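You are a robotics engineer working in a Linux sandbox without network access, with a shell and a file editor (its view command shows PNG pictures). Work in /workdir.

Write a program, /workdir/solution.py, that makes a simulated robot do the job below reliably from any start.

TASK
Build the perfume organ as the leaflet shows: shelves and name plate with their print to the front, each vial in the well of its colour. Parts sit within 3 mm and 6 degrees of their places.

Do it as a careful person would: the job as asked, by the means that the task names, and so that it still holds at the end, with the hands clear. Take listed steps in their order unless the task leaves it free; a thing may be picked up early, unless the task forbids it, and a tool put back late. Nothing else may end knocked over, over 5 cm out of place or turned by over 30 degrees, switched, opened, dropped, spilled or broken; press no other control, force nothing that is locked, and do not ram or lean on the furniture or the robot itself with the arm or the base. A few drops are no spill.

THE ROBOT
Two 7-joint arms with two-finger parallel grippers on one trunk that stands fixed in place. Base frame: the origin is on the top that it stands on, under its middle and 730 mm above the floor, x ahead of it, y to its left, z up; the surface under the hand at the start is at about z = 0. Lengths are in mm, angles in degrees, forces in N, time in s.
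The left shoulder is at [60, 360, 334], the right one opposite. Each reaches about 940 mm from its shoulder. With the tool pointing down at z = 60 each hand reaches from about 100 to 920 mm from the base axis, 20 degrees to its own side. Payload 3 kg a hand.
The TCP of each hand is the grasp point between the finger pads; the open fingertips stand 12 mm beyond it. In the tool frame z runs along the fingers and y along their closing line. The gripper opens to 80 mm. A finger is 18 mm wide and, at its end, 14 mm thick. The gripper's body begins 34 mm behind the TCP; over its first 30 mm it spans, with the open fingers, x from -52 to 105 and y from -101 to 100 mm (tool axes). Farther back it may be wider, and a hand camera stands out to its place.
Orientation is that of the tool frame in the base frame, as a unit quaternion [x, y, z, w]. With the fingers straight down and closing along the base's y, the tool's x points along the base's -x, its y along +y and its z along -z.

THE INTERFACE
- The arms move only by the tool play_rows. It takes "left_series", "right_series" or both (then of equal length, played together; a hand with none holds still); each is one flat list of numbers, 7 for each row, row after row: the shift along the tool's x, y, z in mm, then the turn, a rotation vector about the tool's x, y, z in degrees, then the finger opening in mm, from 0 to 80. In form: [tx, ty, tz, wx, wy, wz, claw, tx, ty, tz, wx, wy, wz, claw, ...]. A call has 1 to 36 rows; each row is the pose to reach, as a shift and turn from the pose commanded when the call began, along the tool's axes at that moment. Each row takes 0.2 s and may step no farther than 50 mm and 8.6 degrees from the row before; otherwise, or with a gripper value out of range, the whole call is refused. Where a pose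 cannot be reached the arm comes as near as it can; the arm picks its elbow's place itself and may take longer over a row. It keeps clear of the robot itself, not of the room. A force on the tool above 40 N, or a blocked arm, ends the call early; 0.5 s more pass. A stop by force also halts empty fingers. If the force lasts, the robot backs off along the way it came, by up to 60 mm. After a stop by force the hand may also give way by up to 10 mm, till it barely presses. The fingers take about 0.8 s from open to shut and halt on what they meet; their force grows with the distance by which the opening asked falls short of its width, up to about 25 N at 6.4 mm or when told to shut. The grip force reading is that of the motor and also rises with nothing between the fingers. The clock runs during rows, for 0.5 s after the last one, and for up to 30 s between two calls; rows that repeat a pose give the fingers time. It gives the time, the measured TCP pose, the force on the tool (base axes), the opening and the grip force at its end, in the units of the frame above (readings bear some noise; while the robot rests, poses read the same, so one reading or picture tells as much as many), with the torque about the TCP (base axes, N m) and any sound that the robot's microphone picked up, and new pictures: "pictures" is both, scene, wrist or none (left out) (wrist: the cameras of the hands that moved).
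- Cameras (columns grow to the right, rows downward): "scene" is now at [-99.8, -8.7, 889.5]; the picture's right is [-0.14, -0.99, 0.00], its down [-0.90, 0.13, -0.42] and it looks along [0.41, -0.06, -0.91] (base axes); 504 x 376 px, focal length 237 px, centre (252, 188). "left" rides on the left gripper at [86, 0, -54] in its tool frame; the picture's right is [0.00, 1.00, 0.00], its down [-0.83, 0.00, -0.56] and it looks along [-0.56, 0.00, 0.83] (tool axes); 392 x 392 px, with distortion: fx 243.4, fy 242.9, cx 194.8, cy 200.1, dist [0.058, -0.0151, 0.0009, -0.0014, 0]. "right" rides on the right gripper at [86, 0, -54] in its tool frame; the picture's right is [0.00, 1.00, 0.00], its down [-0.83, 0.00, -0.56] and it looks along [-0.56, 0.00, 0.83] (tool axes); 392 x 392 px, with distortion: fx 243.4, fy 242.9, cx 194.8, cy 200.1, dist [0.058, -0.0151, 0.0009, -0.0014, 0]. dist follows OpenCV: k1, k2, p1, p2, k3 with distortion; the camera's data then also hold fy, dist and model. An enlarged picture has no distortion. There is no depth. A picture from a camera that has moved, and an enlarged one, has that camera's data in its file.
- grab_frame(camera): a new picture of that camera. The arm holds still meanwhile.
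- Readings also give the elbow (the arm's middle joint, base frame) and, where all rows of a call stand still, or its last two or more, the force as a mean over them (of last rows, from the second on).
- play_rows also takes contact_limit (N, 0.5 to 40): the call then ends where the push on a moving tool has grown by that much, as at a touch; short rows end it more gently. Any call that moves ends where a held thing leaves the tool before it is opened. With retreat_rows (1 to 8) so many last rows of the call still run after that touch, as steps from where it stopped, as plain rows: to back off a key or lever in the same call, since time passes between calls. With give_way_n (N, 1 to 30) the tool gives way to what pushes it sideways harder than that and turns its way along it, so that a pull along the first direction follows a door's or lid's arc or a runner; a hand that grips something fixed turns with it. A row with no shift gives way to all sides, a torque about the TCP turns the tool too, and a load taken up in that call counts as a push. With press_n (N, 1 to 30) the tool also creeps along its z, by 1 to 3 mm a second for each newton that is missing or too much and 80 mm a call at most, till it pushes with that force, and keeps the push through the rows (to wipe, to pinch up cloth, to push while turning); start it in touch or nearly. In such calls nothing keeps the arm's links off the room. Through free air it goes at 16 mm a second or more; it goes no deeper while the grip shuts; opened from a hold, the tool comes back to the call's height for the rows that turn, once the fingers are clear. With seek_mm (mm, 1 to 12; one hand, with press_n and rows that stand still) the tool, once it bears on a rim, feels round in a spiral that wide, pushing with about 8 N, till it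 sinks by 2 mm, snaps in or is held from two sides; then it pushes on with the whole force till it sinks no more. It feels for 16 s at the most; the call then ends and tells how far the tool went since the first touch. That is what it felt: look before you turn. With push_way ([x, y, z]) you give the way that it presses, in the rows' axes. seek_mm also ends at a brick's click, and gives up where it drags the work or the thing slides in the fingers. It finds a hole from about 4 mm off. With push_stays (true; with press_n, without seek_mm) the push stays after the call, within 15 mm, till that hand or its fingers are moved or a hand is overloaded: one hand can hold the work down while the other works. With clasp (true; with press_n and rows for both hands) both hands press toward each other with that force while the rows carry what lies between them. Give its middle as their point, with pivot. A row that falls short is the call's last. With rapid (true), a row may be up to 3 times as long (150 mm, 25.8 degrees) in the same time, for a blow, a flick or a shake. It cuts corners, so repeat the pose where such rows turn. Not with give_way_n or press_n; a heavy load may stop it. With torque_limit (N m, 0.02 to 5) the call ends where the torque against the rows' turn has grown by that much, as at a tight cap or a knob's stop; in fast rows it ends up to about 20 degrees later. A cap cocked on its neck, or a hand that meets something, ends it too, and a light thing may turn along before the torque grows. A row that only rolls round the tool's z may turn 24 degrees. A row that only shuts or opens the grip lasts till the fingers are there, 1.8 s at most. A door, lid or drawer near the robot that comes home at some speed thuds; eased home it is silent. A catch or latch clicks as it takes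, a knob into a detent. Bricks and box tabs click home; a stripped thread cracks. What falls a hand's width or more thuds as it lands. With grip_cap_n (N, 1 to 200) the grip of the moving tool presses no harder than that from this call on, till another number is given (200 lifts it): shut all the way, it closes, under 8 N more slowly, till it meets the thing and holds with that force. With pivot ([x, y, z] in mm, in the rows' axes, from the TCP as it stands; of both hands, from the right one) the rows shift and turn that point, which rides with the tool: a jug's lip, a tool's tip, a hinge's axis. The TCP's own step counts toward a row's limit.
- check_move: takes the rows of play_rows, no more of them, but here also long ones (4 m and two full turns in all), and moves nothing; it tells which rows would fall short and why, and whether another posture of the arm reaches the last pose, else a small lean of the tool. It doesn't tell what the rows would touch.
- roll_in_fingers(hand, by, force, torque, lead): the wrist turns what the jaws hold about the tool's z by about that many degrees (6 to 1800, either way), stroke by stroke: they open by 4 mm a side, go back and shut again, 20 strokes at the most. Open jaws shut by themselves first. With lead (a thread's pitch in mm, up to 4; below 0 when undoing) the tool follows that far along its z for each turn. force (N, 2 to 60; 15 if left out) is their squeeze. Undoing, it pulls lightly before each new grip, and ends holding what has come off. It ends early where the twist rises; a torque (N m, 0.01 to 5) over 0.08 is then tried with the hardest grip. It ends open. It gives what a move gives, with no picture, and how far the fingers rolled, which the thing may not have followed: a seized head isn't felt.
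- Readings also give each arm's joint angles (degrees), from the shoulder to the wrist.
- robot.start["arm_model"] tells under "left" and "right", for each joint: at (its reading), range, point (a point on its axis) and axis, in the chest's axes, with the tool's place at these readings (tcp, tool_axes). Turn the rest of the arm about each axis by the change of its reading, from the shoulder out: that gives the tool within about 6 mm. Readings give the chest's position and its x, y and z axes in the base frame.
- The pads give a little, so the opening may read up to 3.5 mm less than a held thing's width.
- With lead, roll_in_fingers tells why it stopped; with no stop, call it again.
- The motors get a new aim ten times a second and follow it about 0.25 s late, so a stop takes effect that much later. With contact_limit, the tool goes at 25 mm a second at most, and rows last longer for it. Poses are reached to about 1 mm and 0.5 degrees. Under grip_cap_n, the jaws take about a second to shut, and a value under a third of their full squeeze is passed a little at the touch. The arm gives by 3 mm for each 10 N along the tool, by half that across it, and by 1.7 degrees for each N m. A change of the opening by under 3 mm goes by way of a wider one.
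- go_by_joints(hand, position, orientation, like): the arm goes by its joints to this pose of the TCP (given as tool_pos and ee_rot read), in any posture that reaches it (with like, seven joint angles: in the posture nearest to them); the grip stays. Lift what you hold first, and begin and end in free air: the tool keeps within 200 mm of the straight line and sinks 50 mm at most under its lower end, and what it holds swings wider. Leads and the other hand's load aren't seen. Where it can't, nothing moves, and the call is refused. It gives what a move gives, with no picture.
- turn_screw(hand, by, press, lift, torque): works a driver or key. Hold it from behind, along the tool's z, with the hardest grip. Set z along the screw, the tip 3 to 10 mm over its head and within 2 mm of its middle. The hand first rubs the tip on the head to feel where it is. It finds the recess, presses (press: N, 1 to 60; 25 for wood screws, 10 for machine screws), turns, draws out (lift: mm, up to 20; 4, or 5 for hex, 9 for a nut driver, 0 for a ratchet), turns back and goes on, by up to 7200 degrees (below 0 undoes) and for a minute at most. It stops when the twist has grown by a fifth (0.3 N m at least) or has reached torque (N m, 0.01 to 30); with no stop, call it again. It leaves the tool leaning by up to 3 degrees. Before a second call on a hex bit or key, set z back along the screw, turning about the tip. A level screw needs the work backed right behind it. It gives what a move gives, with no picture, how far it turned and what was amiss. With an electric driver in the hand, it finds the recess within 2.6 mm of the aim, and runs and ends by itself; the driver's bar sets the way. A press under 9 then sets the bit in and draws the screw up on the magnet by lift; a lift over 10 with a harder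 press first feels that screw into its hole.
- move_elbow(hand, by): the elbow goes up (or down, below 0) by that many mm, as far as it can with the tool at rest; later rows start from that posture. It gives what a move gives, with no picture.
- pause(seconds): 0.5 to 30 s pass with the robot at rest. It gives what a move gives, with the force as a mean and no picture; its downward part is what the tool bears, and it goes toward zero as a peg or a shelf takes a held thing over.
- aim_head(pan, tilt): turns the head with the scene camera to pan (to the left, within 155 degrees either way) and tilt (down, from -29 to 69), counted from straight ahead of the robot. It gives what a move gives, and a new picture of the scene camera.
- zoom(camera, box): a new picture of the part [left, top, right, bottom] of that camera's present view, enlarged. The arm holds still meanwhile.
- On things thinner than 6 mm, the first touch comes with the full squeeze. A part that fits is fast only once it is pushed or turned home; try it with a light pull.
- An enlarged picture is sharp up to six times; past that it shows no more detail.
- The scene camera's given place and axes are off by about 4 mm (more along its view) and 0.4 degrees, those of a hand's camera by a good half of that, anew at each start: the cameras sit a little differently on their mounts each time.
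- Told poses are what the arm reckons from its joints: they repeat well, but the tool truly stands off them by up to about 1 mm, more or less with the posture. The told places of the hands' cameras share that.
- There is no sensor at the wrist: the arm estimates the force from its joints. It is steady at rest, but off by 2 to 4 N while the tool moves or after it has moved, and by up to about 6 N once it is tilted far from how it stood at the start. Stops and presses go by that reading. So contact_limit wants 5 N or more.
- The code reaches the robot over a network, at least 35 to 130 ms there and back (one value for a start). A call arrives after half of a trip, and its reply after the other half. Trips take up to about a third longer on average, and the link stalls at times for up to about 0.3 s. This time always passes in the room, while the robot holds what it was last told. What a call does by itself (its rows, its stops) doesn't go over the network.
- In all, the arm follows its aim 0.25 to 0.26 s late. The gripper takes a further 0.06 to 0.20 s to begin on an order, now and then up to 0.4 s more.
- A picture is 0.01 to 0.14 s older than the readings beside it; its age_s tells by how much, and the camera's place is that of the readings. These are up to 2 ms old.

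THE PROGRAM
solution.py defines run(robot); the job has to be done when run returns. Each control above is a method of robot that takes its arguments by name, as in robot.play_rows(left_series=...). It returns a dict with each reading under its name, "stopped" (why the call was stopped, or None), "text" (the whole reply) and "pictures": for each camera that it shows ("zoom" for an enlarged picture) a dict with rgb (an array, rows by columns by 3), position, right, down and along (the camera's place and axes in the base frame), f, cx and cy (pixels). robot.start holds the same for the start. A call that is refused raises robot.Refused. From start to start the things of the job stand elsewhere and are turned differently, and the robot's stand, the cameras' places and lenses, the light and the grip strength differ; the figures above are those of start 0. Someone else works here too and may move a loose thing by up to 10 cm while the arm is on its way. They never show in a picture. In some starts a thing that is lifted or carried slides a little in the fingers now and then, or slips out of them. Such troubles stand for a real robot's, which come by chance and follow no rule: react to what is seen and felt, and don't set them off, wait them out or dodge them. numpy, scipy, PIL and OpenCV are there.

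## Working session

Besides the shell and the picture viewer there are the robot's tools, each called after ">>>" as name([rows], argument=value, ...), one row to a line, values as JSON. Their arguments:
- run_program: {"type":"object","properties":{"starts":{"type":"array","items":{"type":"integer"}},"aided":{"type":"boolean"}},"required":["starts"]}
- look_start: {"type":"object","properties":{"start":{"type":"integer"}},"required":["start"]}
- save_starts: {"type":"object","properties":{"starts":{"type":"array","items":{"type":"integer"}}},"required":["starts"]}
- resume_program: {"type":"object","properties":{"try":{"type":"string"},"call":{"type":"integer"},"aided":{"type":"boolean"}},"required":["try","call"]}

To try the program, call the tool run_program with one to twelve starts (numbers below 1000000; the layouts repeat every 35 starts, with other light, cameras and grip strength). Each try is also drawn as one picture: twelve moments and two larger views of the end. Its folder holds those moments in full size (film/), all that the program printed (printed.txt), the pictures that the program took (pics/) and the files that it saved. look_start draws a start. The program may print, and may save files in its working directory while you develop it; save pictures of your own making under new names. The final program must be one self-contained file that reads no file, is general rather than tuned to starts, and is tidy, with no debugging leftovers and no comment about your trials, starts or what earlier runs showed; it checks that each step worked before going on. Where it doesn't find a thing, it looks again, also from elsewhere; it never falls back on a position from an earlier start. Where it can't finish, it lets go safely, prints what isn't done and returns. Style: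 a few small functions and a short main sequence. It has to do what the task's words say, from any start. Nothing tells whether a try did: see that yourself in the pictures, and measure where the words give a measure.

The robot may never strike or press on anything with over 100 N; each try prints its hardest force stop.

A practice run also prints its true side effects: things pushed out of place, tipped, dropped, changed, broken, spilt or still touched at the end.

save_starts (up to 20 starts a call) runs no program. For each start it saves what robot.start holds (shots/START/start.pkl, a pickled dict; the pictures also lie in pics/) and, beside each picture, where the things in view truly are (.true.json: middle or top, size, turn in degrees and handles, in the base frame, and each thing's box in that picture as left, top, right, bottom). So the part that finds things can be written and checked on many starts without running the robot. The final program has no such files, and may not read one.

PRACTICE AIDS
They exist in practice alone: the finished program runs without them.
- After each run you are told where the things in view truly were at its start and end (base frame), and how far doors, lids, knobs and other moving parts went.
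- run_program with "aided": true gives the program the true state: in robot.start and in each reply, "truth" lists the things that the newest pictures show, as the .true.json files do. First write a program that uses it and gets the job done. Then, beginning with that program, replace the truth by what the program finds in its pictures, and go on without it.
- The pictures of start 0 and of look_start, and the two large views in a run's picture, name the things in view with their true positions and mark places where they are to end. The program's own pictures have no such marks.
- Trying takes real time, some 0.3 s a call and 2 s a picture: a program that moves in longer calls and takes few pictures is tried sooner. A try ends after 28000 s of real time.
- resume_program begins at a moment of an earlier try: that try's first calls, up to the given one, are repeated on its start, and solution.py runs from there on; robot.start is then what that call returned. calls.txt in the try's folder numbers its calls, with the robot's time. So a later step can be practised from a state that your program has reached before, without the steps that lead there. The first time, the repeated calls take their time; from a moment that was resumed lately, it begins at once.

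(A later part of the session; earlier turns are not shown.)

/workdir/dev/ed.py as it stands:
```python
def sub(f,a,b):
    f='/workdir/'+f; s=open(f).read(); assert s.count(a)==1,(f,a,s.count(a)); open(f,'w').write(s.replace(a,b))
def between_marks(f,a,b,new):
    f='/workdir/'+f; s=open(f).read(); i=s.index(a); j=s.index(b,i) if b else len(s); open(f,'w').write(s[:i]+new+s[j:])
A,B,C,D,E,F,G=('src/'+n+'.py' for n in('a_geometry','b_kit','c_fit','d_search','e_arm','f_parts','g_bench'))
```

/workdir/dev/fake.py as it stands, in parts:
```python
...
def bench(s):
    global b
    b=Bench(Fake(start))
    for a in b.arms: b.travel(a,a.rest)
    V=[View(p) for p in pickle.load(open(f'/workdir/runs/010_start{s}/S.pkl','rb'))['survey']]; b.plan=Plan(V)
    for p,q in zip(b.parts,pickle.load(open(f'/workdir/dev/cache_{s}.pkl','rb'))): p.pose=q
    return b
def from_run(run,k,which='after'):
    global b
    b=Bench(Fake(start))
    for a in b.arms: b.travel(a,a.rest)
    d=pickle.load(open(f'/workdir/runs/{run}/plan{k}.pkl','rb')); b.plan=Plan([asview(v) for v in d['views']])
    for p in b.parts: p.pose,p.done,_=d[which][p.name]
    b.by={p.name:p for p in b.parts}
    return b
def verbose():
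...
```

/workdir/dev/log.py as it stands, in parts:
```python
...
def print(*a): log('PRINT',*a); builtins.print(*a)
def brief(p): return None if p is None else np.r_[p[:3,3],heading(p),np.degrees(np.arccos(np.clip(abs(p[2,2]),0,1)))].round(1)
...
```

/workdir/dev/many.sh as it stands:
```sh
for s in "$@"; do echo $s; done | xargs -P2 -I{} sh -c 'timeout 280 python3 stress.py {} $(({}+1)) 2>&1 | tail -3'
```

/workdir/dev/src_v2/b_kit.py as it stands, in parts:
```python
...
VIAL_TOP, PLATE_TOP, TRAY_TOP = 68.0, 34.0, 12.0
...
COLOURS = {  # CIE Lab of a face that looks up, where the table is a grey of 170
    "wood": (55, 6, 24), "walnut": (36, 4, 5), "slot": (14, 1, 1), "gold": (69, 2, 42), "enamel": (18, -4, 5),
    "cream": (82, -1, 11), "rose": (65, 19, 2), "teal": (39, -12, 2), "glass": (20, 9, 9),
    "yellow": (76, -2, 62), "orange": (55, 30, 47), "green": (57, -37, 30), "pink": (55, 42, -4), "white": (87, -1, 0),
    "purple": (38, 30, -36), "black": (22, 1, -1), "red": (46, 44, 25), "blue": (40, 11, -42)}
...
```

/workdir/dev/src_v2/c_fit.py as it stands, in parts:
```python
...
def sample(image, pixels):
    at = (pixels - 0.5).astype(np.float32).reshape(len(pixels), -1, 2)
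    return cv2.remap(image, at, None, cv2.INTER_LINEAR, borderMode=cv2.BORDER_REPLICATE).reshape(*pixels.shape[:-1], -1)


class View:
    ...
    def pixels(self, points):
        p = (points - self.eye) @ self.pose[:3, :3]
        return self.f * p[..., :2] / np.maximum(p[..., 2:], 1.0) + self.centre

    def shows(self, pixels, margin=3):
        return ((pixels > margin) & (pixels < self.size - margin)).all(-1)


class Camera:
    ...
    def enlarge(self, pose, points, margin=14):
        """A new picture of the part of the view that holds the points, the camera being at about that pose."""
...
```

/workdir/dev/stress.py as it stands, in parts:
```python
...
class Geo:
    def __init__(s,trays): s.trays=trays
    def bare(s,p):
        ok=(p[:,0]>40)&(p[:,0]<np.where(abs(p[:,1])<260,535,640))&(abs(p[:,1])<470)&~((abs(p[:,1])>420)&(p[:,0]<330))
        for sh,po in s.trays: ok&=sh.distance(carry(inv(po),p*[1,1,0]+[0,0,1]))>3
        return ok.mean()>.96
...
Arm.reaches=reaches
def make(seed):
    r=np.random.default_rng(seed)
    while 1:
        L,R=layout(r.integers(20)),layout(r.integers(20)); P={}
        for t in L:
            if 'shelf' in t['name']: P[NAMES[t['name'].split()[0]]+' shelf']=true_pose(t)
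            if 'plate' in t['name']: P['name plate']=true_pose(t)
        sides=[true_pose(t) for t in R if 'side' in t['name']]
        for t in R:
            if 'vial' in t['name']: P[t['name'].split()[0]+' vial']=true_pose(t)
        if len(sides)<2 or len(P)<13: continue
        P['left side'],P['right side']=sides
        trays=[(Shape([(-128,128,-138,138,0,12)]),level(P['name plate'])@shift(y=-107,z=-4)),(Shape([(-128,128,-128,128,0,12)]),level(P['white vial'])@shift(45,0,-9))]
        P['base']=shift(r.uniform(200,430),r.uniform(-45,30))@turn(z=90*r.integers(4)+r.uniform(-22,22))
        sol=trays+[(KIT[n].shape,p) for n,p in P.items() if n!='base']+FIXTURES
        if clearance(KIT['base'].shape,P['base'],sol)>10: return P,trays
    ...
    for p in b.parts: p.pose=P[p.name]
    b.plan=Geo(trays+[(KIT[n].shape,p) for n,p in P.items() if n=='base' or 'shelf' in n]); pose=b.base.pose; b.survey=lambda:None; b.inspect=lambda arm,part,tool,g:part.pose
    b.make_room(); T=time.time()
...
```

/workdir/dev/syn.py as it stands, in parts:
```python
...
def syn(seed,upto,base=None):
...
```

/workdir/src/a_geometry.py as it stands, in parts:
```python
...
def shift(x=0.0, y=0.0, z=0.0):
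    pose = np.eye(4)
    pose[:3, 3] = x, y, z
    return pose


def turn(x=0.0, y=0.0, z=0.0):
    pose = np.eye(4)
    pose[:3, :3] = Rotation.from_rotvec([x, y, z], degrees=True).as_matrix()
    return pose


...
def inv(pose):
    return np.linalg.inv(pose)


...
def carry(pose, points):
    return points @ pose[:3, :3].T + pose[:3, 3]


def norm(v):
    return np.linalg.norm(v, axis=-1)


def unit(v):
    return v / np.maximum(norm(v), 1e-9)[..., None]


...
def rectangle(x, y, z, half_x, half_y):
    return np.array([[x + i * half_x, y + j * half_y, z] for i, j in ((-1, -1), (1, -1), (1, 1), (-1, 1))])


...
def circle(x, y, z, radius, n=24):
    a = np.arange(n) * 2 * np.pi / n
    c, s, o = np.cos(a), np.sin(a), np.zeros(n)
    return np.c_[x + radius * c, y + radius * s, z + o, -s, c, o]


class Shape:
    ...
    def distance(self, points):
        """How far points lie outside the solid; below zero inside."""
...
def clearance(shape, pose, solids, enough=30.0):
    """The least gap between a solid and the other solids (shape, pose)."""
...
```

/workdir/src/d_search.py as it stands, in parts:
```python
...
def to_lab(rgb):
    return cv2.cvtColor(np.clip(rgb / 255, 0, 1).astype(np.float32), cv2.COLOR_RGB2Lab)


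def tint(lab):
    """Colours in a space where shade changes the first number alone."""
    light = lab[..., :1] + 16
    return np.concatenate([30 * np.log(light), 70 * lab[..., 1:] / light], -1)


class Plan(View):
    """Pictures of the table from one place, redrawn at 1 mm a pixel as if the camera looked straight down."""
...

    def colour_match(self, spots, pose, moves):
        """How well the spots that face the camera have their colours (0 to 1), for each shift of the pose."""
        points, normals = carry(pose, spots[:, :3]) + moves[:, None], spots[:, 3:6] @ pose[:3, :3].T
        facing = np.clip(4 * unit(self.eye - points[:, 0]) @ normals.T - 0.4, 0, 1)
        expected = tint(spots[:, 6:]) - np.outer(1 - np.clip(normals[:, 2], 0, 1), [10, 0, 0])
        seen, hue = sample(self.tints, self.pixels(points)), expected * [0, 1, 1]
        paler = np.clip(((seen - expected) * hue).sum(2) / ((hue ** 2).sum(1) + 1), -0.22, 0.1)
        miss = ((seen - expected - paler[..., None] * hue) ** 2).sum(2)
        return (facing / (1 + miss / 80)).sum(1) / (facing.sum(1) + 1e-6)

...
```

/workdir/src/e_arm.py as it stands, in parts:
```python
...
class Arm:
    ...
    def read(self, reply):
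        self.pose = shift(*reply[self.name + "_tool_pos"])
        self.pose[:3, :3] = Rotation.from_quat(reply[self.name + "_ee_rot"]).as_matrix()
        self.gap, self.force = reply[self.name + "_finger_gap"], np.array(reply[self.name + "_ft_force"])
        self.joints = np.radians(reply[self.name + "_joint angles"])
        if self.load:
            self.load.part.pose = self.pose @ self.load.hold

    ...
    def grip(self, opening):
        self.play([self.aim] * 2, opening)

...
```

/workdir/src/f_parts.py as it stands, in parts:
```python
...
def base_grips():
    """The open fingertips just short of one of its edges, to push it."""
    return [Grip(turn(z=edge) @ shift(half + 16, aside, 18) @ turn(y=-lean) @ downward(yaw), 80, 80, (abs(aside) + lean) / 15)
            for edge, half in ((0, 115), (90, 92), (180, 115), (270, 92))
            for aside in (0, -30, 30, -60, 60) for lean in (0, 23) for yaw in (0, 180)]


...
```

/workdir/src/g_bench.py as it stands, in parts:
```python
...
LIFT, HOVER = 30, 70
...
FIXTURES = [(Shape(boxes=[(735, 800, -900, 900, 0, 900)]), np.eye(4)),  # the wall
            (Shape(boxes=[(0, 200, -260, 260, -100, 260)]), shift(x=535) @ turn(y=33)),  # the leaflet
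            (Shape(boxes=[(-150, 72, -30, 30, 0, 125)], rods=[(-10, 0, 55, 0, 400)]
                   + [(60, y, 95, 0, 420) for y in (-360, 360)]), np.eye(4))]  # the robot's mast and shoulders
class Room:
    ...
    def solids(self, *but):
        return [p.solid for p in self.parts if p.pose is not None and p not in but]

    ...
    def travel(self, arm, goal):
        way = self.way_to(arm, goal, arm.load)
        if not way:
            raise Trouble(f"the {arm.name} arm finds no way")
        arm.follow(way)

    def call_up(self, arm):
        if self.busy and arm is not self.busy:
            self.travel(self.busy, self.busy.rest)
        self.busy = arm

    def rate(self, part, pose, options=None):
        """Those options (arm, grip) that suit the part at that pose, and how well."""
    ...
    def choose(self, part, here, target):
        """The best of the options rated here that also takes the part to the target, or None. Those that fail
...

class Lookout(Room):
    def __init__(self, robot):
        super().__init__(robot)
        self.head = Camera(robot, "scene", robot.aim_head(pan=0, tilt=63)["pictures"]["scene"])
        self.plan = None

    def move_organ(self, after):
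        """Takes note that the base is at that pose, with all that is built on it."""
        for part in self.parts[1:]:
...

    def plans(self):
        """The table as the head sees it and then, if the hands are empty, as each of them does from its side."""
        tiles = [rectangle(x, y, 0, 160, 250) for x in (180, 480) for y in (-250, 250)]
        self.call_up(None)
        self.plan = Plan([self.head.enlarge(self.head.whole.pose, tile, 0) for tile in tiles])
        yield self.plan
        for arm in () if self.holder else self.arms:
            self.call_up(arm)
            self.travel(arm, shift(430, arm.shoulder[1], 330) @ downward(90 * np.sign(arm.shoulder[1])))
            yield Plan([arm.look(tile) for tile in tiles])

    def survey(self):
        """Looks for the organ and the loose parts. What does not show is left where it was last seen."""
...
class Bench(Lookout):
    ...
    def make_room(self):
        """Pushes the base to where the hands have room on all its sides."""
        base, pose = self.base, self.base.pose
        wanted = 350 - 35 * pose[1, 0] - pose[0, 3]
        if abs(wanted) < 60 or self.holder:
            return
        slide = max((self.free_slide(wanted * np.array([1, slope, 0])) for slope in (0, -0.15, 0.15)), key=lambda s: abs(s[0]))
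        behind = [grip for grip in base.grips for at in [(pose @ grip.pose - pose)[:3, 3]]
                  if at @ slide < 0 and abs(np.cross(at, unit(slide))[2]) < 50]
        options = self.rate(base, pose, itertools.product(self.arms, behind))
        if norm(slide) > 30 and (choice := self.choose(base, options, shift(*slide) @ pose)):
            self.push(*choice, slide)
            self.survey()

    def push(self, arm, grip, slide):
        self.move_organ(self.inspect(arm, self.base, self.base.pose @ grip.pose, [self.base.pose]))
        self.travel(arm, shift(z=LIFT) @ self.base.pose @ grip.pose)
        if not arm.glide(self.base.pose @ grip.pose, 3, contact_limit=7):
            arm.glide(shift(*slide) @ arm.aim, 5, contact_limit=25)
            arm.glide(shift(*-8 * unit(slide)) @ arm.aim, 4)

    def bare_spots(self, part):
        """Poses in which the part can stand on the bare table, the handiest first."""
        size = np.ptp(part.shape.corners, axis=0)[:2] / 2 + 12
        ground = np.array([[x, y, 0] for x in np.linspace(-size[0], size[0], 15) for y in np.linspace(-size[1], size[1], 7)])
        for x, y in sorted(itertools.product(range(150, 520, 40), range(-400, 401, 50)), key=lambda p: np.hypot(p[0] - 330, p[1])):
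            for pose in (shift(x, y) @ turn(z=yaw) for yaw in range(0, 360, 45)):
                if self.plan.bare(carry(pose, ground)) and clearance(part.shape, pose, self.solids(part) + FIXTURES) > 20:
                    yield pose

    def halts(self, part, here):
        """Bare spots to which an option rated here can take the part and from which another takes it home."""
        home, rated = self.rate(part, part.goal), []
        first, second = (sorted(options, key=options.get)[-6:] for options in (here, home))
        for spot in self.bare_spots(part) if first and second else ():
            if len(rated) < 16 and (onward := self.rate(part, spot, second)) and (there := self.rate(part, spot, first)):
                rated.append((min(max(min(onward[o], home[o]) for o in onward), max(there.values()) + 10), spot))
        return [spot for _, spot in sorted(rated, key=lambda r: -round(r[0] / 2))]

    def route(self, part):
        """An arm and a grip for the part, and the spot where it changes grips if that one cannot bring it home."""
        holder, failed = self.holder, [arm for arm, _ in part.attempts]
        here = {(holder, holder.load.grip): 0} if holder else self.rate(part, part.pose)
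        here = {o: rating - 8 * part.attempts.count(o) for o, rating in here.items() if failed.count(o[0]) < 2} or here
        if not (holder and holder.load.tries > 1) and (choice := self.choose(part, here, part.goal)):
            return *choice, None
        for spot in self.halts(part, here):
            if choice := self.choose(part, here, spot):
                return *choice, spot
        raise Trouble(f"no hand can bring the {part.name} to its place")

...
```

View /workdir/dev/m.png

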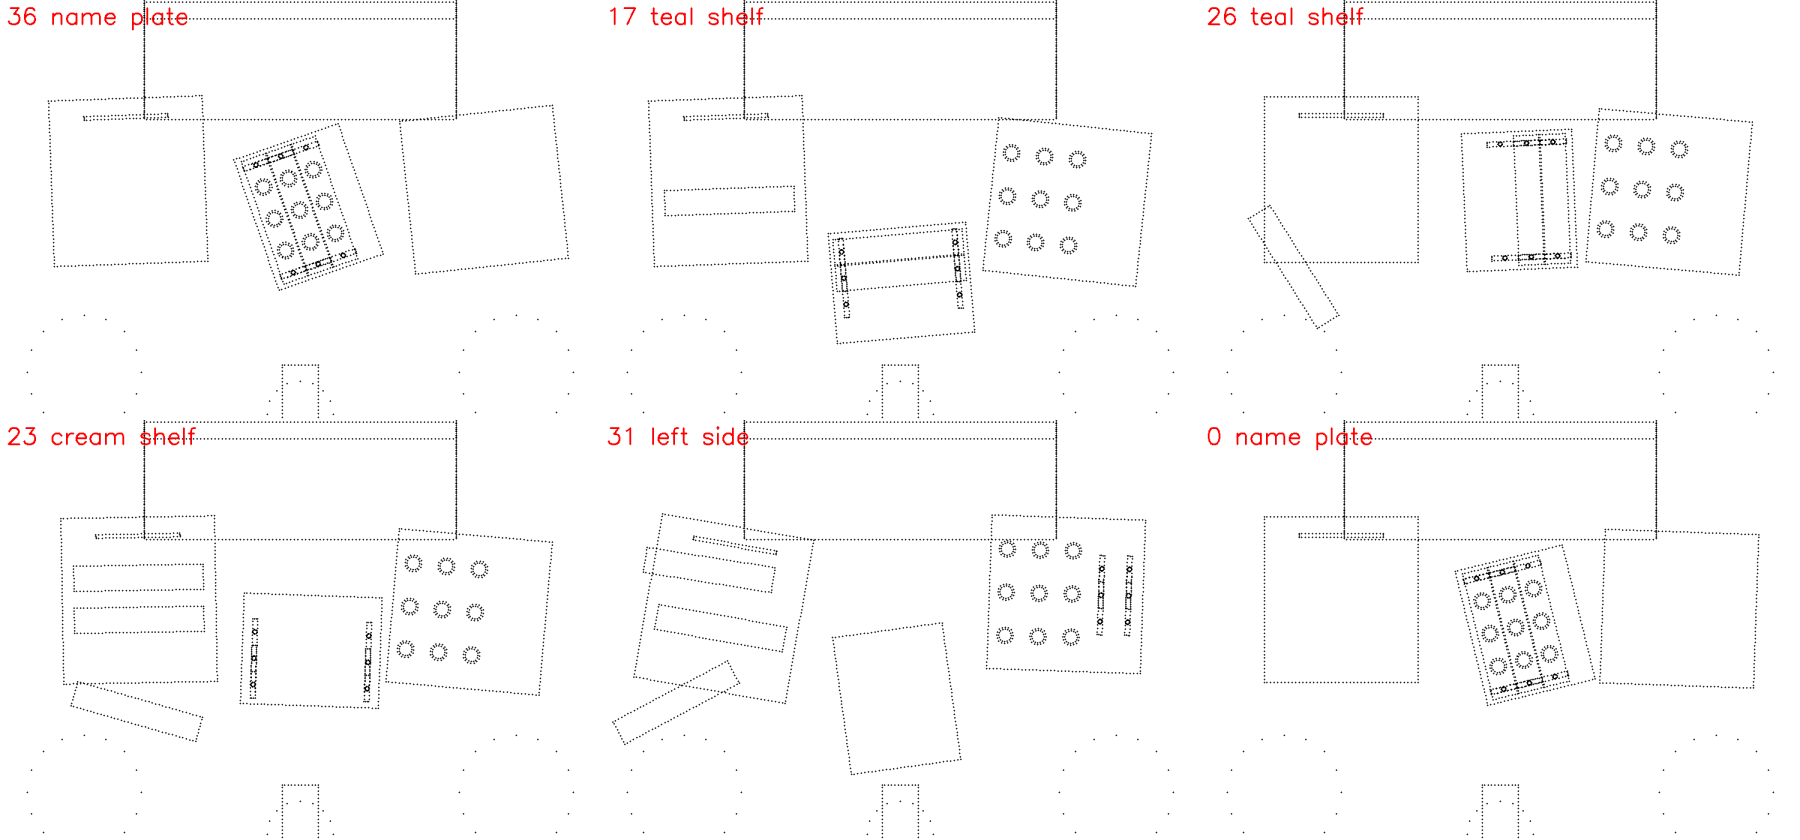

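```bash
cd /workdir/dev && cat > t18.py <<'EOF'
from syn import *
for run,k in (('022_start6',3),('022_start10',2),('021_start15',4)):
    b=from_run(run,k); P=b.plan
    for name,c in (('left tray',(380,270)),):
        pts=np.array([[c[0]+x,c[1]+y,12] for x in range(-70,60,3) for y in range(-70,70,3)],float)
        t=sample(P.tints,P.pixels(pts)); print(run,np.percentile(t,[2,50,98],axis=0).T.round(1).tolist(), to_lab(sample(P.rgb,P.pixels(pts))).reshape(-1,3).mean(0))
print(tint(np.array(COLOURS['wood'],float)))
for s in (3,4,5,8,12,14,19):
    b=bench(s); P=b.plan; pts=carry(b.parts[1].pose,np.array([[x,y,8] for x in range(-12,12,3) for y in range(-100,-75,3)],float))
    t=sample(P.tints,P.pixels(pts)); print(s,np.percentile(t,[2,50,98],axis=0).T.round(1).tolist())
b,p=syn(23,'cream shelf'); verbose(); here=b.rate(p,p.pose); H=b.halts(p,here); print([brief(h)[[0,1,3]] for h in H]); b.choose(p,here,H[0])
EOF
python3 t18.py | cut -c1-250
```

```text
Traceback (most recent call last):
  File "/workdir/dev/t18.py", line 6, in <module>
    t=sample(P.tints,P.pixels(pts)); print(run,np.percentile(t,[2,50,98],axis=0).T.round(1).tolist(), to_lab(sample(P.rgb,P.pixels(pts))).reshape(-1,3).mean(0))
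                                                                                                      ~~~~~~^^^^^^^^^^^^^^^^^^^^^^^^^^^^^
  File "/workdir/src/d_search.py", line 9, in to_lab
    return cv2.cvtColor(np.clip(rgb / 255, 0, 1).astype(np.float32), cv2.COLOR_RGB2Lab)
           ~~~~~~~~~~~~^^^^^^^^^^^^^^^^^^^^^^^^^^^^^^^^^^^^^^^^^^^^^^^^^^^^^^^^^^^^^^^^
cv2.error: OpenCV(4.12.0) /io/opencv/modules/imgproc/src/color.simd_helpers.hpp:92: error: (-15:Bad number of channels) in function 'cv::impl::{anonymous}::CvtHelper<VScn, VDcn, VDepth, sizePolicy>::CvtHelper(cv::InputArray, cv::OutputArray, int) [with VScn = cv::impl::{anonymous}::Set<3, 4>; VDcn = cv::impl::{anonymous}::Set<3>; VDepth = cv::impl::{anonymous}::Set<0, 5>; cv::impl::{anonymous}::SizePolicy sizePolicy = cv::impl::<unnamed>::NONE; cv::InputArray = const cv::_InputArray&; cv::OutputArray = const cv::_OutputArray&]'
> Invalid number of channels in input image:
>     'VScn::contains(scn)'
> where
>     'scn' is 1
```

```bash
cd /workdir/dev && sed -i 's/to_lab(sample(P.rgb,P.pixels(pts)))/to_lab(sample(P.rgb,P.pixels(pts))[None])/' t18.py && python3 t18.py | cut -c1-250
```

```text
022_start6 [[128.5, 130.7, 132.6], [2.3, 3.1, 4.1], [10.4, 11.3, 13.0]] [61.99  3.49 12.69]
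022_start10 [[128.5, 130.8, 133.2], [2.5, 3.2, 4.1], [9.8, 11.4, 13.4]] [62.32  3.64 12.81]
021_start15 [[128.2, 130.3, 132.0], [2.1, 2.9, 4.0], [11.0, 12.6, 14.7]] [60.77  3.26 13.86]
[127.88   5.92  23.66]
3 [[126.3, 129.0, 129.7], [2.7, 3.2, 4.4], [14.7, 15.3, 17.4]]
4 [[127.0, 129.8, 130.7], [2.5, 3.3, 4.8], [15.2, 16.1, 18.3]]
5 [[125.8, 128.7, 129.7], [2.2, 3.0, 4.8], [14.8, 15.7, 18.7]]
8 [[126.1, 128.9, 130.7], [2.5, 3.8, 5.9], [15.5, 16.9, 18.7]]
12 [[123.0, 125.9, 127.9], [3.6, 4.3, 5.3], [15.6, 16.6, 18.5]]
14 [[125.8, 128.5, 129.5], [2.7, 3.8, 5.4], [15.0, 16.2, 18.3]]
19 [[123.2, 125.9, 128.4], [3.0, 4.2, 5.6], [15.1, 16.4, 18.4]]
[array([470.,   0., -90.]), array([150.,   0.,  90.]), array([150.,  50., -90.]), array([470.,   0.,  90.]), array([150., 100., -90.])]
 fail right None [ 220. -800.  420.  120.] [170.57 190.29  69.    74.  ] 0.4s None
    0 1 [20, 20] True 111111111111111111111111111111111111111111
    100 1 [24, 24] True 111111111111111111111111111111111111111111
    200 1 [29, 29] True 111111111111111111111111111111111111111111
```

```bash
cd /workdir/dev && python3 - <<'EOF'
from ed import *
between_marks(D,'    def bare(','    def colour_match','''    def bare(self, points, height=0.0):
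        """Whether the bare table, or a bare tray at its height, shows at all these points."""
        pixels = self.pixels(points * [1, 1, 0] + [0, 0, height])
        off = np.abs(sample(self.tints, pixels) - tint(np.array(COLOURS["tray" if height else "table"], float))).max(1) > 6.5
        return self.shows(pixels).all() and off.mean() < (0.01 if height else 0.04)

''')
sub(B,'''    "wood": (55, 6, 24),''','''    "table": (70, 0, 0), "tray": (59, 4, 15),
    "wood": (55, 6, 24),''')
between_marks(G,'    def bare_spots','    def halts','''    def bare_spots(self, part):
        """Poses in which the part can stand on the bare table or a bare tray, those in the middle first."""
        half = np.ptp(part.shape.corners, axis=0)[:2] / 2 + 10
        ground = np.array([[x, y, 0] for x in np.arange(-half[0], half[0], 3) for y in np.arange(-half[1], half[1], 3)])
        for x, y in sorted(itertools.product(range(150, 520, 40), range(-400, 401, 50)), key=lambda p: np.hypot(p[0] - 350, p[1])):
            for pose in (shift(x, y, z) @ turn(z=yaw) for z in (0, TRAY_TOP) for yaw in range(0, 360, 45)):
                if self.plan.bare(carry(pose, ground), pose[2, 3]) and clearance(part.shape, pose, self.solids(part) + FIXTURES) > 20:
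                    yield pose

''')
sub(G,'''            if len(rated) < 16 and (onward''','''            if sum(worth > 9 for worth, _ in rated) < 12 and (onward''')
sub(G,'''sorted(rated, key=lambda r: -round(r[0] / 2))]''','''sorted(rated, key=lambda r: -round(r[0] / 2))[:12]]''')
sub(G,'''    def plans(self):
        """The table as the head sees it and then, if the hands are empty, as each of them does from its side."""
        tiles = [rectangle(x, y, 0, 160, 250) for x in (180, 480) for y in (-250, 250)]
        self.call_up(None)
        self.plan = Plan([self.head.enlarge(self.head.whole.pose, tile, 0) for tile in tiles])
        yield self.plan
''','''    def look_down(self):
        self.call_up(None)
        self.plan = Plan([self.head.enlarge(self.head.whole.pose, tile, 0) for tile in TILES])
        return self.plan

    def plans(self):
        """The table as the head sees it and then, if the hands are empty, as each of them does from its side."""
        yield self.look_down()
''')
sub(G,"for tile in tiles])","for tile in TILES])")
sub(G,"class Lookout(Room):","TILES = [rectangle(x, y, 0, 160, 250) for x in (180, 480) for y in (-250, 250)]\n\n\nclass Lookout(Room):")
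sub(G,'''        for spot in self.halts(part, here):
''','''        self.look_down()
        for spot in self.halts(part, here):
''')
sub(G,"(-150, 72, -30, 30, 0, 125)","(-150, 72, -30, 30, 80, 125)")
sub(G,'''        options = self.rate(base, pose, itertools.product(self.arms, behind))
        if norm(slide) > 30 and (choice := self.choose(base, options, shift(*slide) @ pose)):
            self.push(*choice, slide)
            self.survey()
''','''        options = self.rate(base, pose, itertools.product(self.arms, behind))
        options = {(arm, grip): rating - behind[grip] / 5 for (arm, grip), rating in options.items()}
        if norm(slide) > 30 and (choice := self.choose(base, options, shift(*slide) @ pose)):
            self.push(*choice, slide if behind[choice[1]] < 45 else 45 * unit(slide))
            self.survey()
            if norm((base.pose - pose)[:3, 3]) > 20:
                self.make_room()
''')
sub(G,'''        behind = [grip for grip in base.grips for at in [(pose @ grip.pose - pose)[:3, 3]]
                  if at @ slide < 0 and abs(np.cross(at, unit(slide))[2]) < 50]
''','''        behind = {grip: aside for grip in base.grips for at in [(pose @ grip.pose - pose)[:3, 3]]
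                  if at @ slide < 0 and (aside := abs(np.cross(at, unit(slide))[2])) < 75}
''')
sub(G,"self.travel(arm, shift(z=LIFT) @ self.base.pose @ grip.pose)","self.travel(arm, self.base.pose @ grip.pose @ shift(z=-45))")
sub(F,"(abs(aside) + lean) / 15","lean / 15")
for f in ('stress.py','syn.py'):
    s=open(f).read()
    s=s.replace("    def bare(s,p):\n","""    def bare(s,p,z=0):
        if z:
            ok=np.zeros(len(p),bool)
            for sh,po in s.trays[:1]: ok|=sh.distance(carry(inv(po),p*[1,1,0]+[0,0,6]))<-3
            for sh,po in s.trays[2:]: ok&=sh.distance(carry(inv(po),p*[1,1,0]+[0,0,15]))>3
            return (ok&(p[:,0]<470)&~((abs(p[:,1])>420)&(p[:,0]<330))).mean()>.99
""")
    s=s.replace("def make(seed):","""def look_down(b): b.call_up(None); b.plan=Geo(b.plan.trays[:2]+[q.solid for q in b.parts if q is b.base or 'shelf' in q.name])
Lookout.look_down=look_down
def make(seed):""").replace("b.survey=lambda:None","b.survey=b.look_down")
    open(f,'w').write(s)
EOF
cat > t19.py <<'EOF'
from fake import *
I=[]
for run,k in (('022_start6',3),('022_start10',2),('021_start15',4),('021_start6',3)):
    b=from_run(run,k); P=b.plan; im=np.clip(P.rgb,0,255).astype(np.uint8).copy()
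    ground=np.array([[x,y,0] for x in np.arange(-23.7,23.7,3) for y in np.arange(-23.7,23.7,3)])
    for x in range(100,560,8):
        for y in range(-480,480,8):
            for z,c in ((0,(0,0,255)),(12,(255,0,0))):
                if P.bare(ground+[x,y,0],z): cv2.circle(im,tuple(map(int,P.pixels(np.array([x,y,z],float)))),2,c,-1)
    I.append(cv2.resize(im,None,fx=.75,fy=.75,interpolation=cv2.INTER_AREA))
cv2.imwrite('m.png',np.vstack([np.hstack(I[:2]),np.hstack(I[2:])])[...,::-1])
EOF
python3 t19.py; timeout 500 sh many.sh 0 4 17 26 31 36 13 16
```

```text
4 [408.  -9. -77.] 26s name plate l1 [230.   0.  90.] 3s
0 [262. -42.  14.] 29s push to 338; name plate l1 [ 350.  250. -135.] 6s
17 [208.  -2. -85.] 26s retry; !!! teal shelf [345. 284. -88.]: no hand can bring the teal shelf to its place 1s; retry; !!! name plate [485. 290. -88.]: no hand can bring the name plate to its place 0s
26 [ 346.  -32. -178.] 53s right side l4 False 9s; teal shelf r34 [350. 250. -45.] 14s; red vial l7 [350. 100.  90.] 6s
31 [216.   5.   8.] 32s retry; !!! left side [ 388. -335.  -92.]: no hand can bring the left side to its place 0s; cream shelf r20 [430.   0. -90.] 8s
36 [276. -14.  19.] 31s push to 335; name plate l1 [ 350.  250. -135.] 8s
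16 [ 299.  -38. -175.] 29s teal shelf r0 [470.   0. -90.] 3s; red vial l10 [350. 100.  45.] 4s
13 [315. -26. 111.] 72s left side r5 [470.   0.   0.] 23s; cream shelf r5 [190. 200. -90.] 16s
```

View /workdir/dev/m.png

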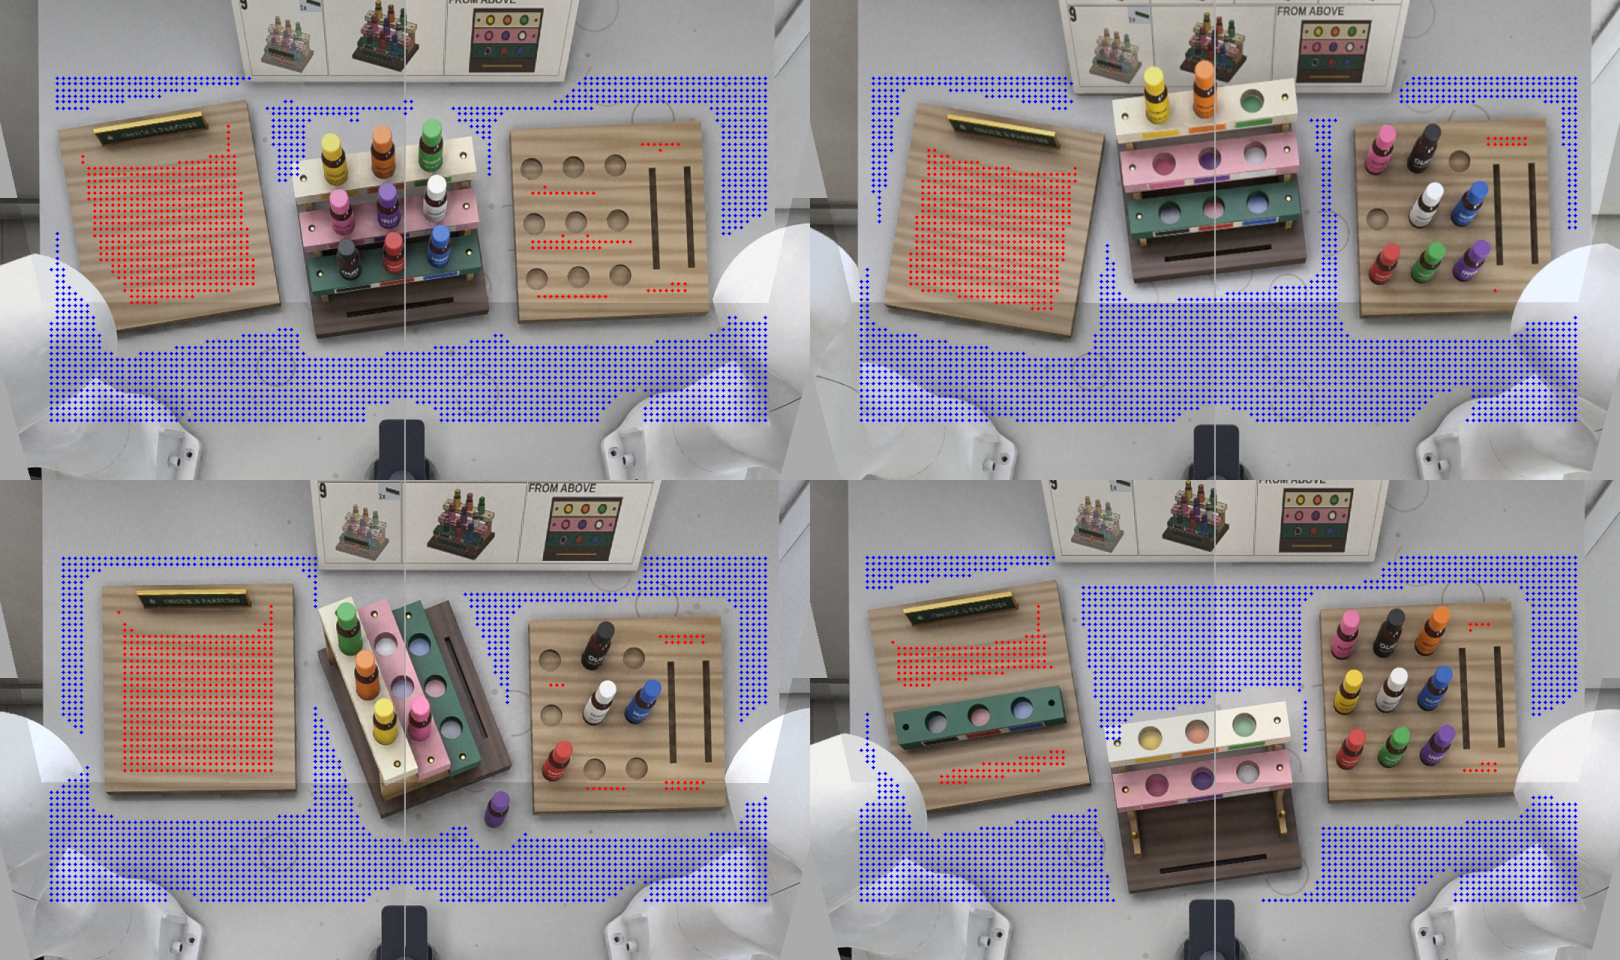

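```bash
cd /workdir; ls; ls dev src; wc -l src/*.py
```

```text
dev
pics
runs
shots
solution.py
src
start0
dev:
a.txt
b.txt
base.py
build.py
cache_10.pkl
cache_12.pkl
cache_14.pkl
cache_15.pkl
cache_19.pkl
cache_3.pkl
cache_4.pkl
cache_5.pkl
cache_6.pkl
cache_8.pkl
ed.py
fake.py
feas.py
feas2.py
feas3.py
kin.py
lib.py
log.py
m.png
m2.png
m_aid.py
m_cal.py
m_pl.py
m_probe.py
many.sh
mont.py
rect.py
refine.py
sheet.py
src_v1
src_v2
st0.py
stress.py
sum.sh
surveyed.pkl
syn.py
t1.py
t10.py
t11.py
t12.py
t13.py
t14.py
t15.py
t16.py
t17.py
t18.py
t19.py
t2.py
t3.py
t4.py
t5.py
t6.py
t7.py
t8.py
t9.py
x.py

src:
a_geometry.py
b_kit.py
c_fit.py
d_search.py
e_arm.py
f_parts.py
g_bench.py
  160 src/a_geometry.py
   78 src/b_kit.py
  148 src/c_fit.py
  123 src/d_search.py
  180 src/e_arm.py
  133 src/f_parts.py
  417 src/g_bench.py
 1239 total
```

```bash
cd /workdir; cat src/a_geometry.py src/b_kit.py
```

```text
"""Builds the perfume organ in the order of its leaflet.

Every part is a small solid model. It is found in the head camera's pictures by colour and outline, fitted
to the edges in a hand camera's pictures, carried to its place, and looked at again once it is let go.
Poses are 4 x 4 matrices; lengths are in mm and angles in degrees.
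"""
import itertools
from dataclasses import dataclass, replace
from functools import cached_property, lru_cache

import cv2
import numpy as np
from scipy.ndimage import gaussian_filter1d, maximum_filter1d
from scipy.spatial.transform import Rotation


# ---------------------------------------------------------------- poses

def shift(x=0.0, y=0.0, z=0.0):
    pose = np.eye(4)
    pose[:3, 3] = x, y, z
    return pose


def turn(x=0.0, y=0.0, z=0.0):
    pose = np.eye(4)
    pose[:3, :3] = Rotation.from_rotvec([x, y, z], degrees=True).as_matrix()
    return pose


def step(six):
    return shift(*six[:3]) @ turn(*six[3:])


def inv(pose):
    return np.linalg.inv(pose)


def between(a, b):
    """The shift and rotation vector that lead from pose a to pose b, in a's axes."""
    d = inv(a) @ b
    return np.r_[d[:3, 3], Rotation.from_matrix(d[:3, :3]).as_rotvec(degrees=True)]


def carry(pose, points):
    return points @ pose[:3, :3].T + pose[:3, 3]


def norm(v):
    return np.linalg.norm(v, axis=-1)


def unit(v):
    return v / np.maximum(norm(v), 1e-9)[..., None]


def heading(pose):
    return np.degrees(np.arctan2(pose[1, 0], pose[0, 0]))


def wrap(angle):
    return (angle + 180) % 360 - 180


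def downward(yaw):
    """The tool pointing down, its camera on the side that yaw tells."""
    return turn(z=yaw) @ turn(x=180)


def straight(a, b, pitch=30.0, twist=7.0):
    """The poses on the straight way from a to b, a left out."""
    six = between(a, b)
    n = int(max(norm(six[:3]) / pitch, norm(six[3:]) / twist) + 0.999)
    return [a @ step(six * k / n) for k in range(1, n + 1)]


# ---------------------------------------------------------------- solids

def line(a, b, pitch=3.0):
    """Edge samples along a line: rows of point and direction."""
    a, b = np.array(a, float), np.array(b, float)
    n = max(2, int(norm(b - a) / pitch))
    share = (np.arange(n)[:, None] + 0.75) / (n + 0.5)
    return np.hstack([a + share * (b - a), np.tile(unit(b - a), (n, 1))])


def loop(corners, pitch=3.0):
    return np.vstack([line(a, b, pitch) for a, b in zip(corners, np.roll(corners, -1, 0))])


def rectangle(x, y, z, half_x, half_y):
    return np.array([[x + i * half_x, y + j * half_y, z] for i, j in ((-1, -1), (1, -1), (1, 1), (-1, 1))])


def prism(corners, along, pitch=3.0):
    corners = np.array(corners, float)
    return np.vstack([loop(corners, pitch), loop(corners + along, pitch)]
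                     + [line(c, c + along, pitch) for c in corners])


def circle(x, y, z, radius, n=24):
    a = np.arange(n) * 2 * np.pi / n
    c, s, o = np.cos(a), np.sin(a), np.zeros(n)
    return np.c_[x + radius * c, y + radius * s, z + o, -s, c, o]


class Shape:
    """Boxes (x0, x1, y0, y1, z0, z1) and upright rods (x, y, radius, z0, z1), with the edges that show on
    them and spots (point, normal, colour) that tell their colours."""

    def __init__(self, boxes=(), rods=(), edges=(), spots=()):
        self.boxes = np.array(boxes, float).reshape(-1, 3, 2)
        self.rods = np.array(rods, float).reshape(-1, 5)
        self.edges = np.vstack([np.zeros((0, 6)), *edges])
        self.spots = np.vstack([np.zeros((0, 9)), *spots])
        around = [[[x - r, x + r], [y - r, y + r], [z0, z1]] for x, y, r, z0, z1 in self.rods]
        self.blocks = np.vstack([self.boxes, np.reshape(around, (-1, 3, 2))])
        self.corners = np.array([c for b in self.blocks for c in itertools.product(*b)])
        self.middle = (self.corners.min(0) + self.corners.max(0)) / 2

    @cached_property
    def wire(self):
        """Points along the edges of the solid's boxes and round its rods."""
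        cages = [prism(rectangle(*b[:2].mean(1), b[2, 0], *np.ptp(b[:2], axis=1) / 2), (0, 0, np.ptp(b[2])), 6.0)
                 for b in self.boxes]
        rings = [circle(x, y, z, r, 16) for x, y, r, z0, z1 in self.rods for z in np.linspace(z0, z1, 4)]
        return np.vstack(cages + rings)[:, :3]

    def distance(self, points):
        """How far points lie outside the solid; below zero inside."""
        x, y, z = np.moveaxis(points, -1, 0)
        d = np.full(x.shape, np.inf)
        for (x0, x1), (y0, y1), (z0, z1) in self.boxes:
            d = np.minimum(d, np.max([x0 - x, x - x1, y0 - y, y - y1, z0 - z, z - z1], 0))
        for x0, y0, r, z0, z1 in self.rods:
            d = np.minimum(d, np.max([np.hypot(x - x0, y - y0) - r, z0 - z, z - z1], 0))
        return d

    def outline(self, eye):
        """The edges, with the flanks of the rods as they show from the eye."""
        flanks = []
        for x, y, r, z0, z1 in self.rods:
            way = np.arctan2(eye[1] - y, eye[0] - x)
            half = np.arccos(min(1.0, r / np.hypot(eye[0] - x, eye[1] - y)))
            for a in (way - half, way + half):
                foot = x + r * np.cos(a), y + r * np.sin(a)
                flanks.append(line((*foot, z0 + 1), (*foot, z1 - 1), 2.0))
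        return np.vstack([self.edges, *flanks])


def clearance(shape, pose, solids, enough=30.0):
    """The least gap between a solid and the other solids (shape, pose)."""
    least, box = enough, carry(pose, shape.corners)
    for other, place in solids:
        other_box = carry(place, other.corners)
        if max(*(box.min(0) - other_box.max(0)), *(other_box.min(0) - box.max(0))) < least:
            seen_from_other = inv(place) @ pose
            least = min(least, other.distance(carry(seen_from_other, shape.wire)).min(),
                        shape.distance(carry(inv(seen_from_other), other.wire)).min())
    return least


# ---------------------------------------------------------------- the kit
# A part's frame: the origin under its middle, x to the right as seen from the front, y to the back, z up.

BASE_TOP, SLOT_FLOOR, SIDE_X, SIDE_Y, PLATE_Y, PLATE_FLOOR = 16.0, 6.0, 95.0, 16.0, -72.0, 7.0
STEP_Y, STEP_Z, PEG = (44.0, 0.0, -44.0), (82.0, 54.0, 26.0), 14.0
SHELF_TOP, WELL_X, WELL_FLOOR = 16.0, (-56.0, 0.0, 56.0), 6.0
VIAL_TOP, PLATE_TOP, TRAY_TOP = 68.0, 34.0, 12.0
LEAFLET = {"cream": ("yellow", "orange", "green"), "rose": ("pink", "purple", "white"),
           "teal": ("black", "red", "blue")}
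COLOURS = {  # CIE Lab of a face that looks up, where the table is a grey of 170
    "table": (70, 0, 0), "tray": (59, 4, 15),
    "wood": (55, 6, 24), "walnut": (36, 4, 5), "slot": (14, 1, 1), "gold": (69, 2, 42), "enamel": (18, -4, 5),
    "cream": (82, -1, 11), "rose": (65, 19, 2), "teal": (39, -12, 2), "glass": (20, 9, 9),
    "yellow": (76, -2, 62), "orange": (55, 30, 47), "green": (57, -37, 30), "pink": (55, 42, -4), "white": (87, -1, 0),
    "purple": (38, 30, -36), "black": (22, 1, -1), "red": (46, 44, 25), "blue": (40, 11, -42)}
UP, FRONT, BACK = (0, 0, 1), (0, -1, 0), (0, 1, 0)


def patch(colour, normal, xs, ys, zs):
    return np.array([[*point, *normal, *COLOURS[colour]] for point in itertools.product(xs, ys, zs)])


def belt(colour, radius, zs):
    return np.vstack([patch(colour, (x / radius, y / radius, 0), [x], [y], zs) for x, y in circle(0, 0, 0, radius, 8)[:, :2]])


def upright(x, y, z, half_x, half_z):
    return rectangle(x, z, y, half_x, half_z)[:, [0, 2, 1]]


def base_shape():
    slots = [rectangle(x, SIDE_Y, BASE_TOP, 4.5, 66.45) for x in (-SIDE_X, SIDE_X)]
    slots.append(rectangle(0, PLATE_Y, BASE_TOP, 70.45, 3.45))
    return Shape(boxes=[(-115, 115, -92, 92, 0, BASE_TOP)],
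                 edges=[prism(rectangle(0, 0, 0, 114.9, 91.9), (0, 0, BASE_TOP), 5.0), *map(loop, slots)],
                 spots=[patch("walnut", UP, (0, -108, -55, 55, 108), (0, -85, 85), [BASE_TOP]),
                        patch("slot", UP, (-SIDE_X, SIDE_X), (-40, 16, 72), [BASE_TOP]),
                        patch("slot", UP, (-60, -20, 20, 60), [PLATE_Y], [BASE_TOP])])


def side_shape():
    steps = list(zip(STEP_Y, STEP_Z))
    profile = [(-4, -66, 0), (-4, 66, 0)] + [(-4, y + d, z) for y, z in steps for d in (22, -22)]
    return Shape(boxes=[(-4, 4, y - 22, 66, 0, z) for y, z in steps],
                 rods=[(0, y, 3.5, z, z + PEG - 2.5) for y, z in steps], edges=[prism(profile, (8, 0, 0), 2.5)],
                 spots=[patch("wood", UP, [0], (y - 14, y + 14), [z]) for y, z in steps]
                 + [patch("wood", (x / 4, 0, 0), [x], [y], (15, z - 5)) for y, z in steps for x in (-4, 4)])


def shelf_shape(colour):
    rims = [circle(x, 0, SHELF_TOP, 14.3) for x in WELL_X] + [circle(x, 0, SHELF_TOP, 4.25, 12) for x in (-95, 95)]
    prints = [loop(upright(x, -21, 7.85, 22.1, 5.1), 4.0) for x in WELL_X]
    wells = list(zip(WELL_X, LEAFLET[colour]))
    return Shape(boxes=[(-108, 108, -21, 21, 0.5, SHELF_TOP)],
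                 edges=[prism(rectangle(0, 0, 0.5, 108, 21), (0, 0, SHELF_TOP - 0.5), 4.0), *rims, *prints],
                 spots=[patch(colour, UP, (28, -28, -80, 80, -103, 103), (-14, 14), [SHELF_TOP]),
                        patch(colour, BACK, WELL_X, [21], [8])]
                 + [patch(hue, FRONT, [x], [-21], [8]) for x, hue in wells]
                 + [patch(hue, UP, [x], [0], [SHELF_TOP - 5]) for x, hue in wells])


def vial_shape(colour):
    rings = ((1.2, 13.35), (9, 13.7), (43, 13.7), (52.2, 10.55), (67, 10.55), (VIAL_TOP, 9.5))
    return Shape(rods=[(0, 0, 13.7, 1, 44), (0, 0, 10.55, 52.2, 67)], edges=[circle(0, 0, z, r, 32) for z, r in rings],
                 spots=[patch(colour, UP, (-4.5, 4.5), (-4.5, 4.5), [VIAL_TOP]), belt(colour, 10.55, [60]),
                        belt(colour, 13.7, [36]), belt("glass", 13.0, [46.5])])


def plate_shape():
    ends = [line((x, -2, PLATE_TOP), (x, 2, PLATE_TOP), 0.6) for x in (-69.8, 69.8)]
    xs = (0, -64, -43, -21, 21, 43, 64)
    return Shape(boxes=[(-70, 70, -3, 3, 0, PLATE_TOP)],
                 edges=[prism(rectangle(0, 0, 0, 69.8, 2.75), (0, 0, PLATE_TOP), 2.0), *ends,
                        loop(upright(0, -3, 22, 68.3, 10.7))],
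                 spots=[patch("gold", UP, xs, [0], [PLATE_TOP]), patch("gold", BACK, xs, [3], [22]),
                        patch("enamel", FRONT, xs, [-3], (15, 28.5))])
```

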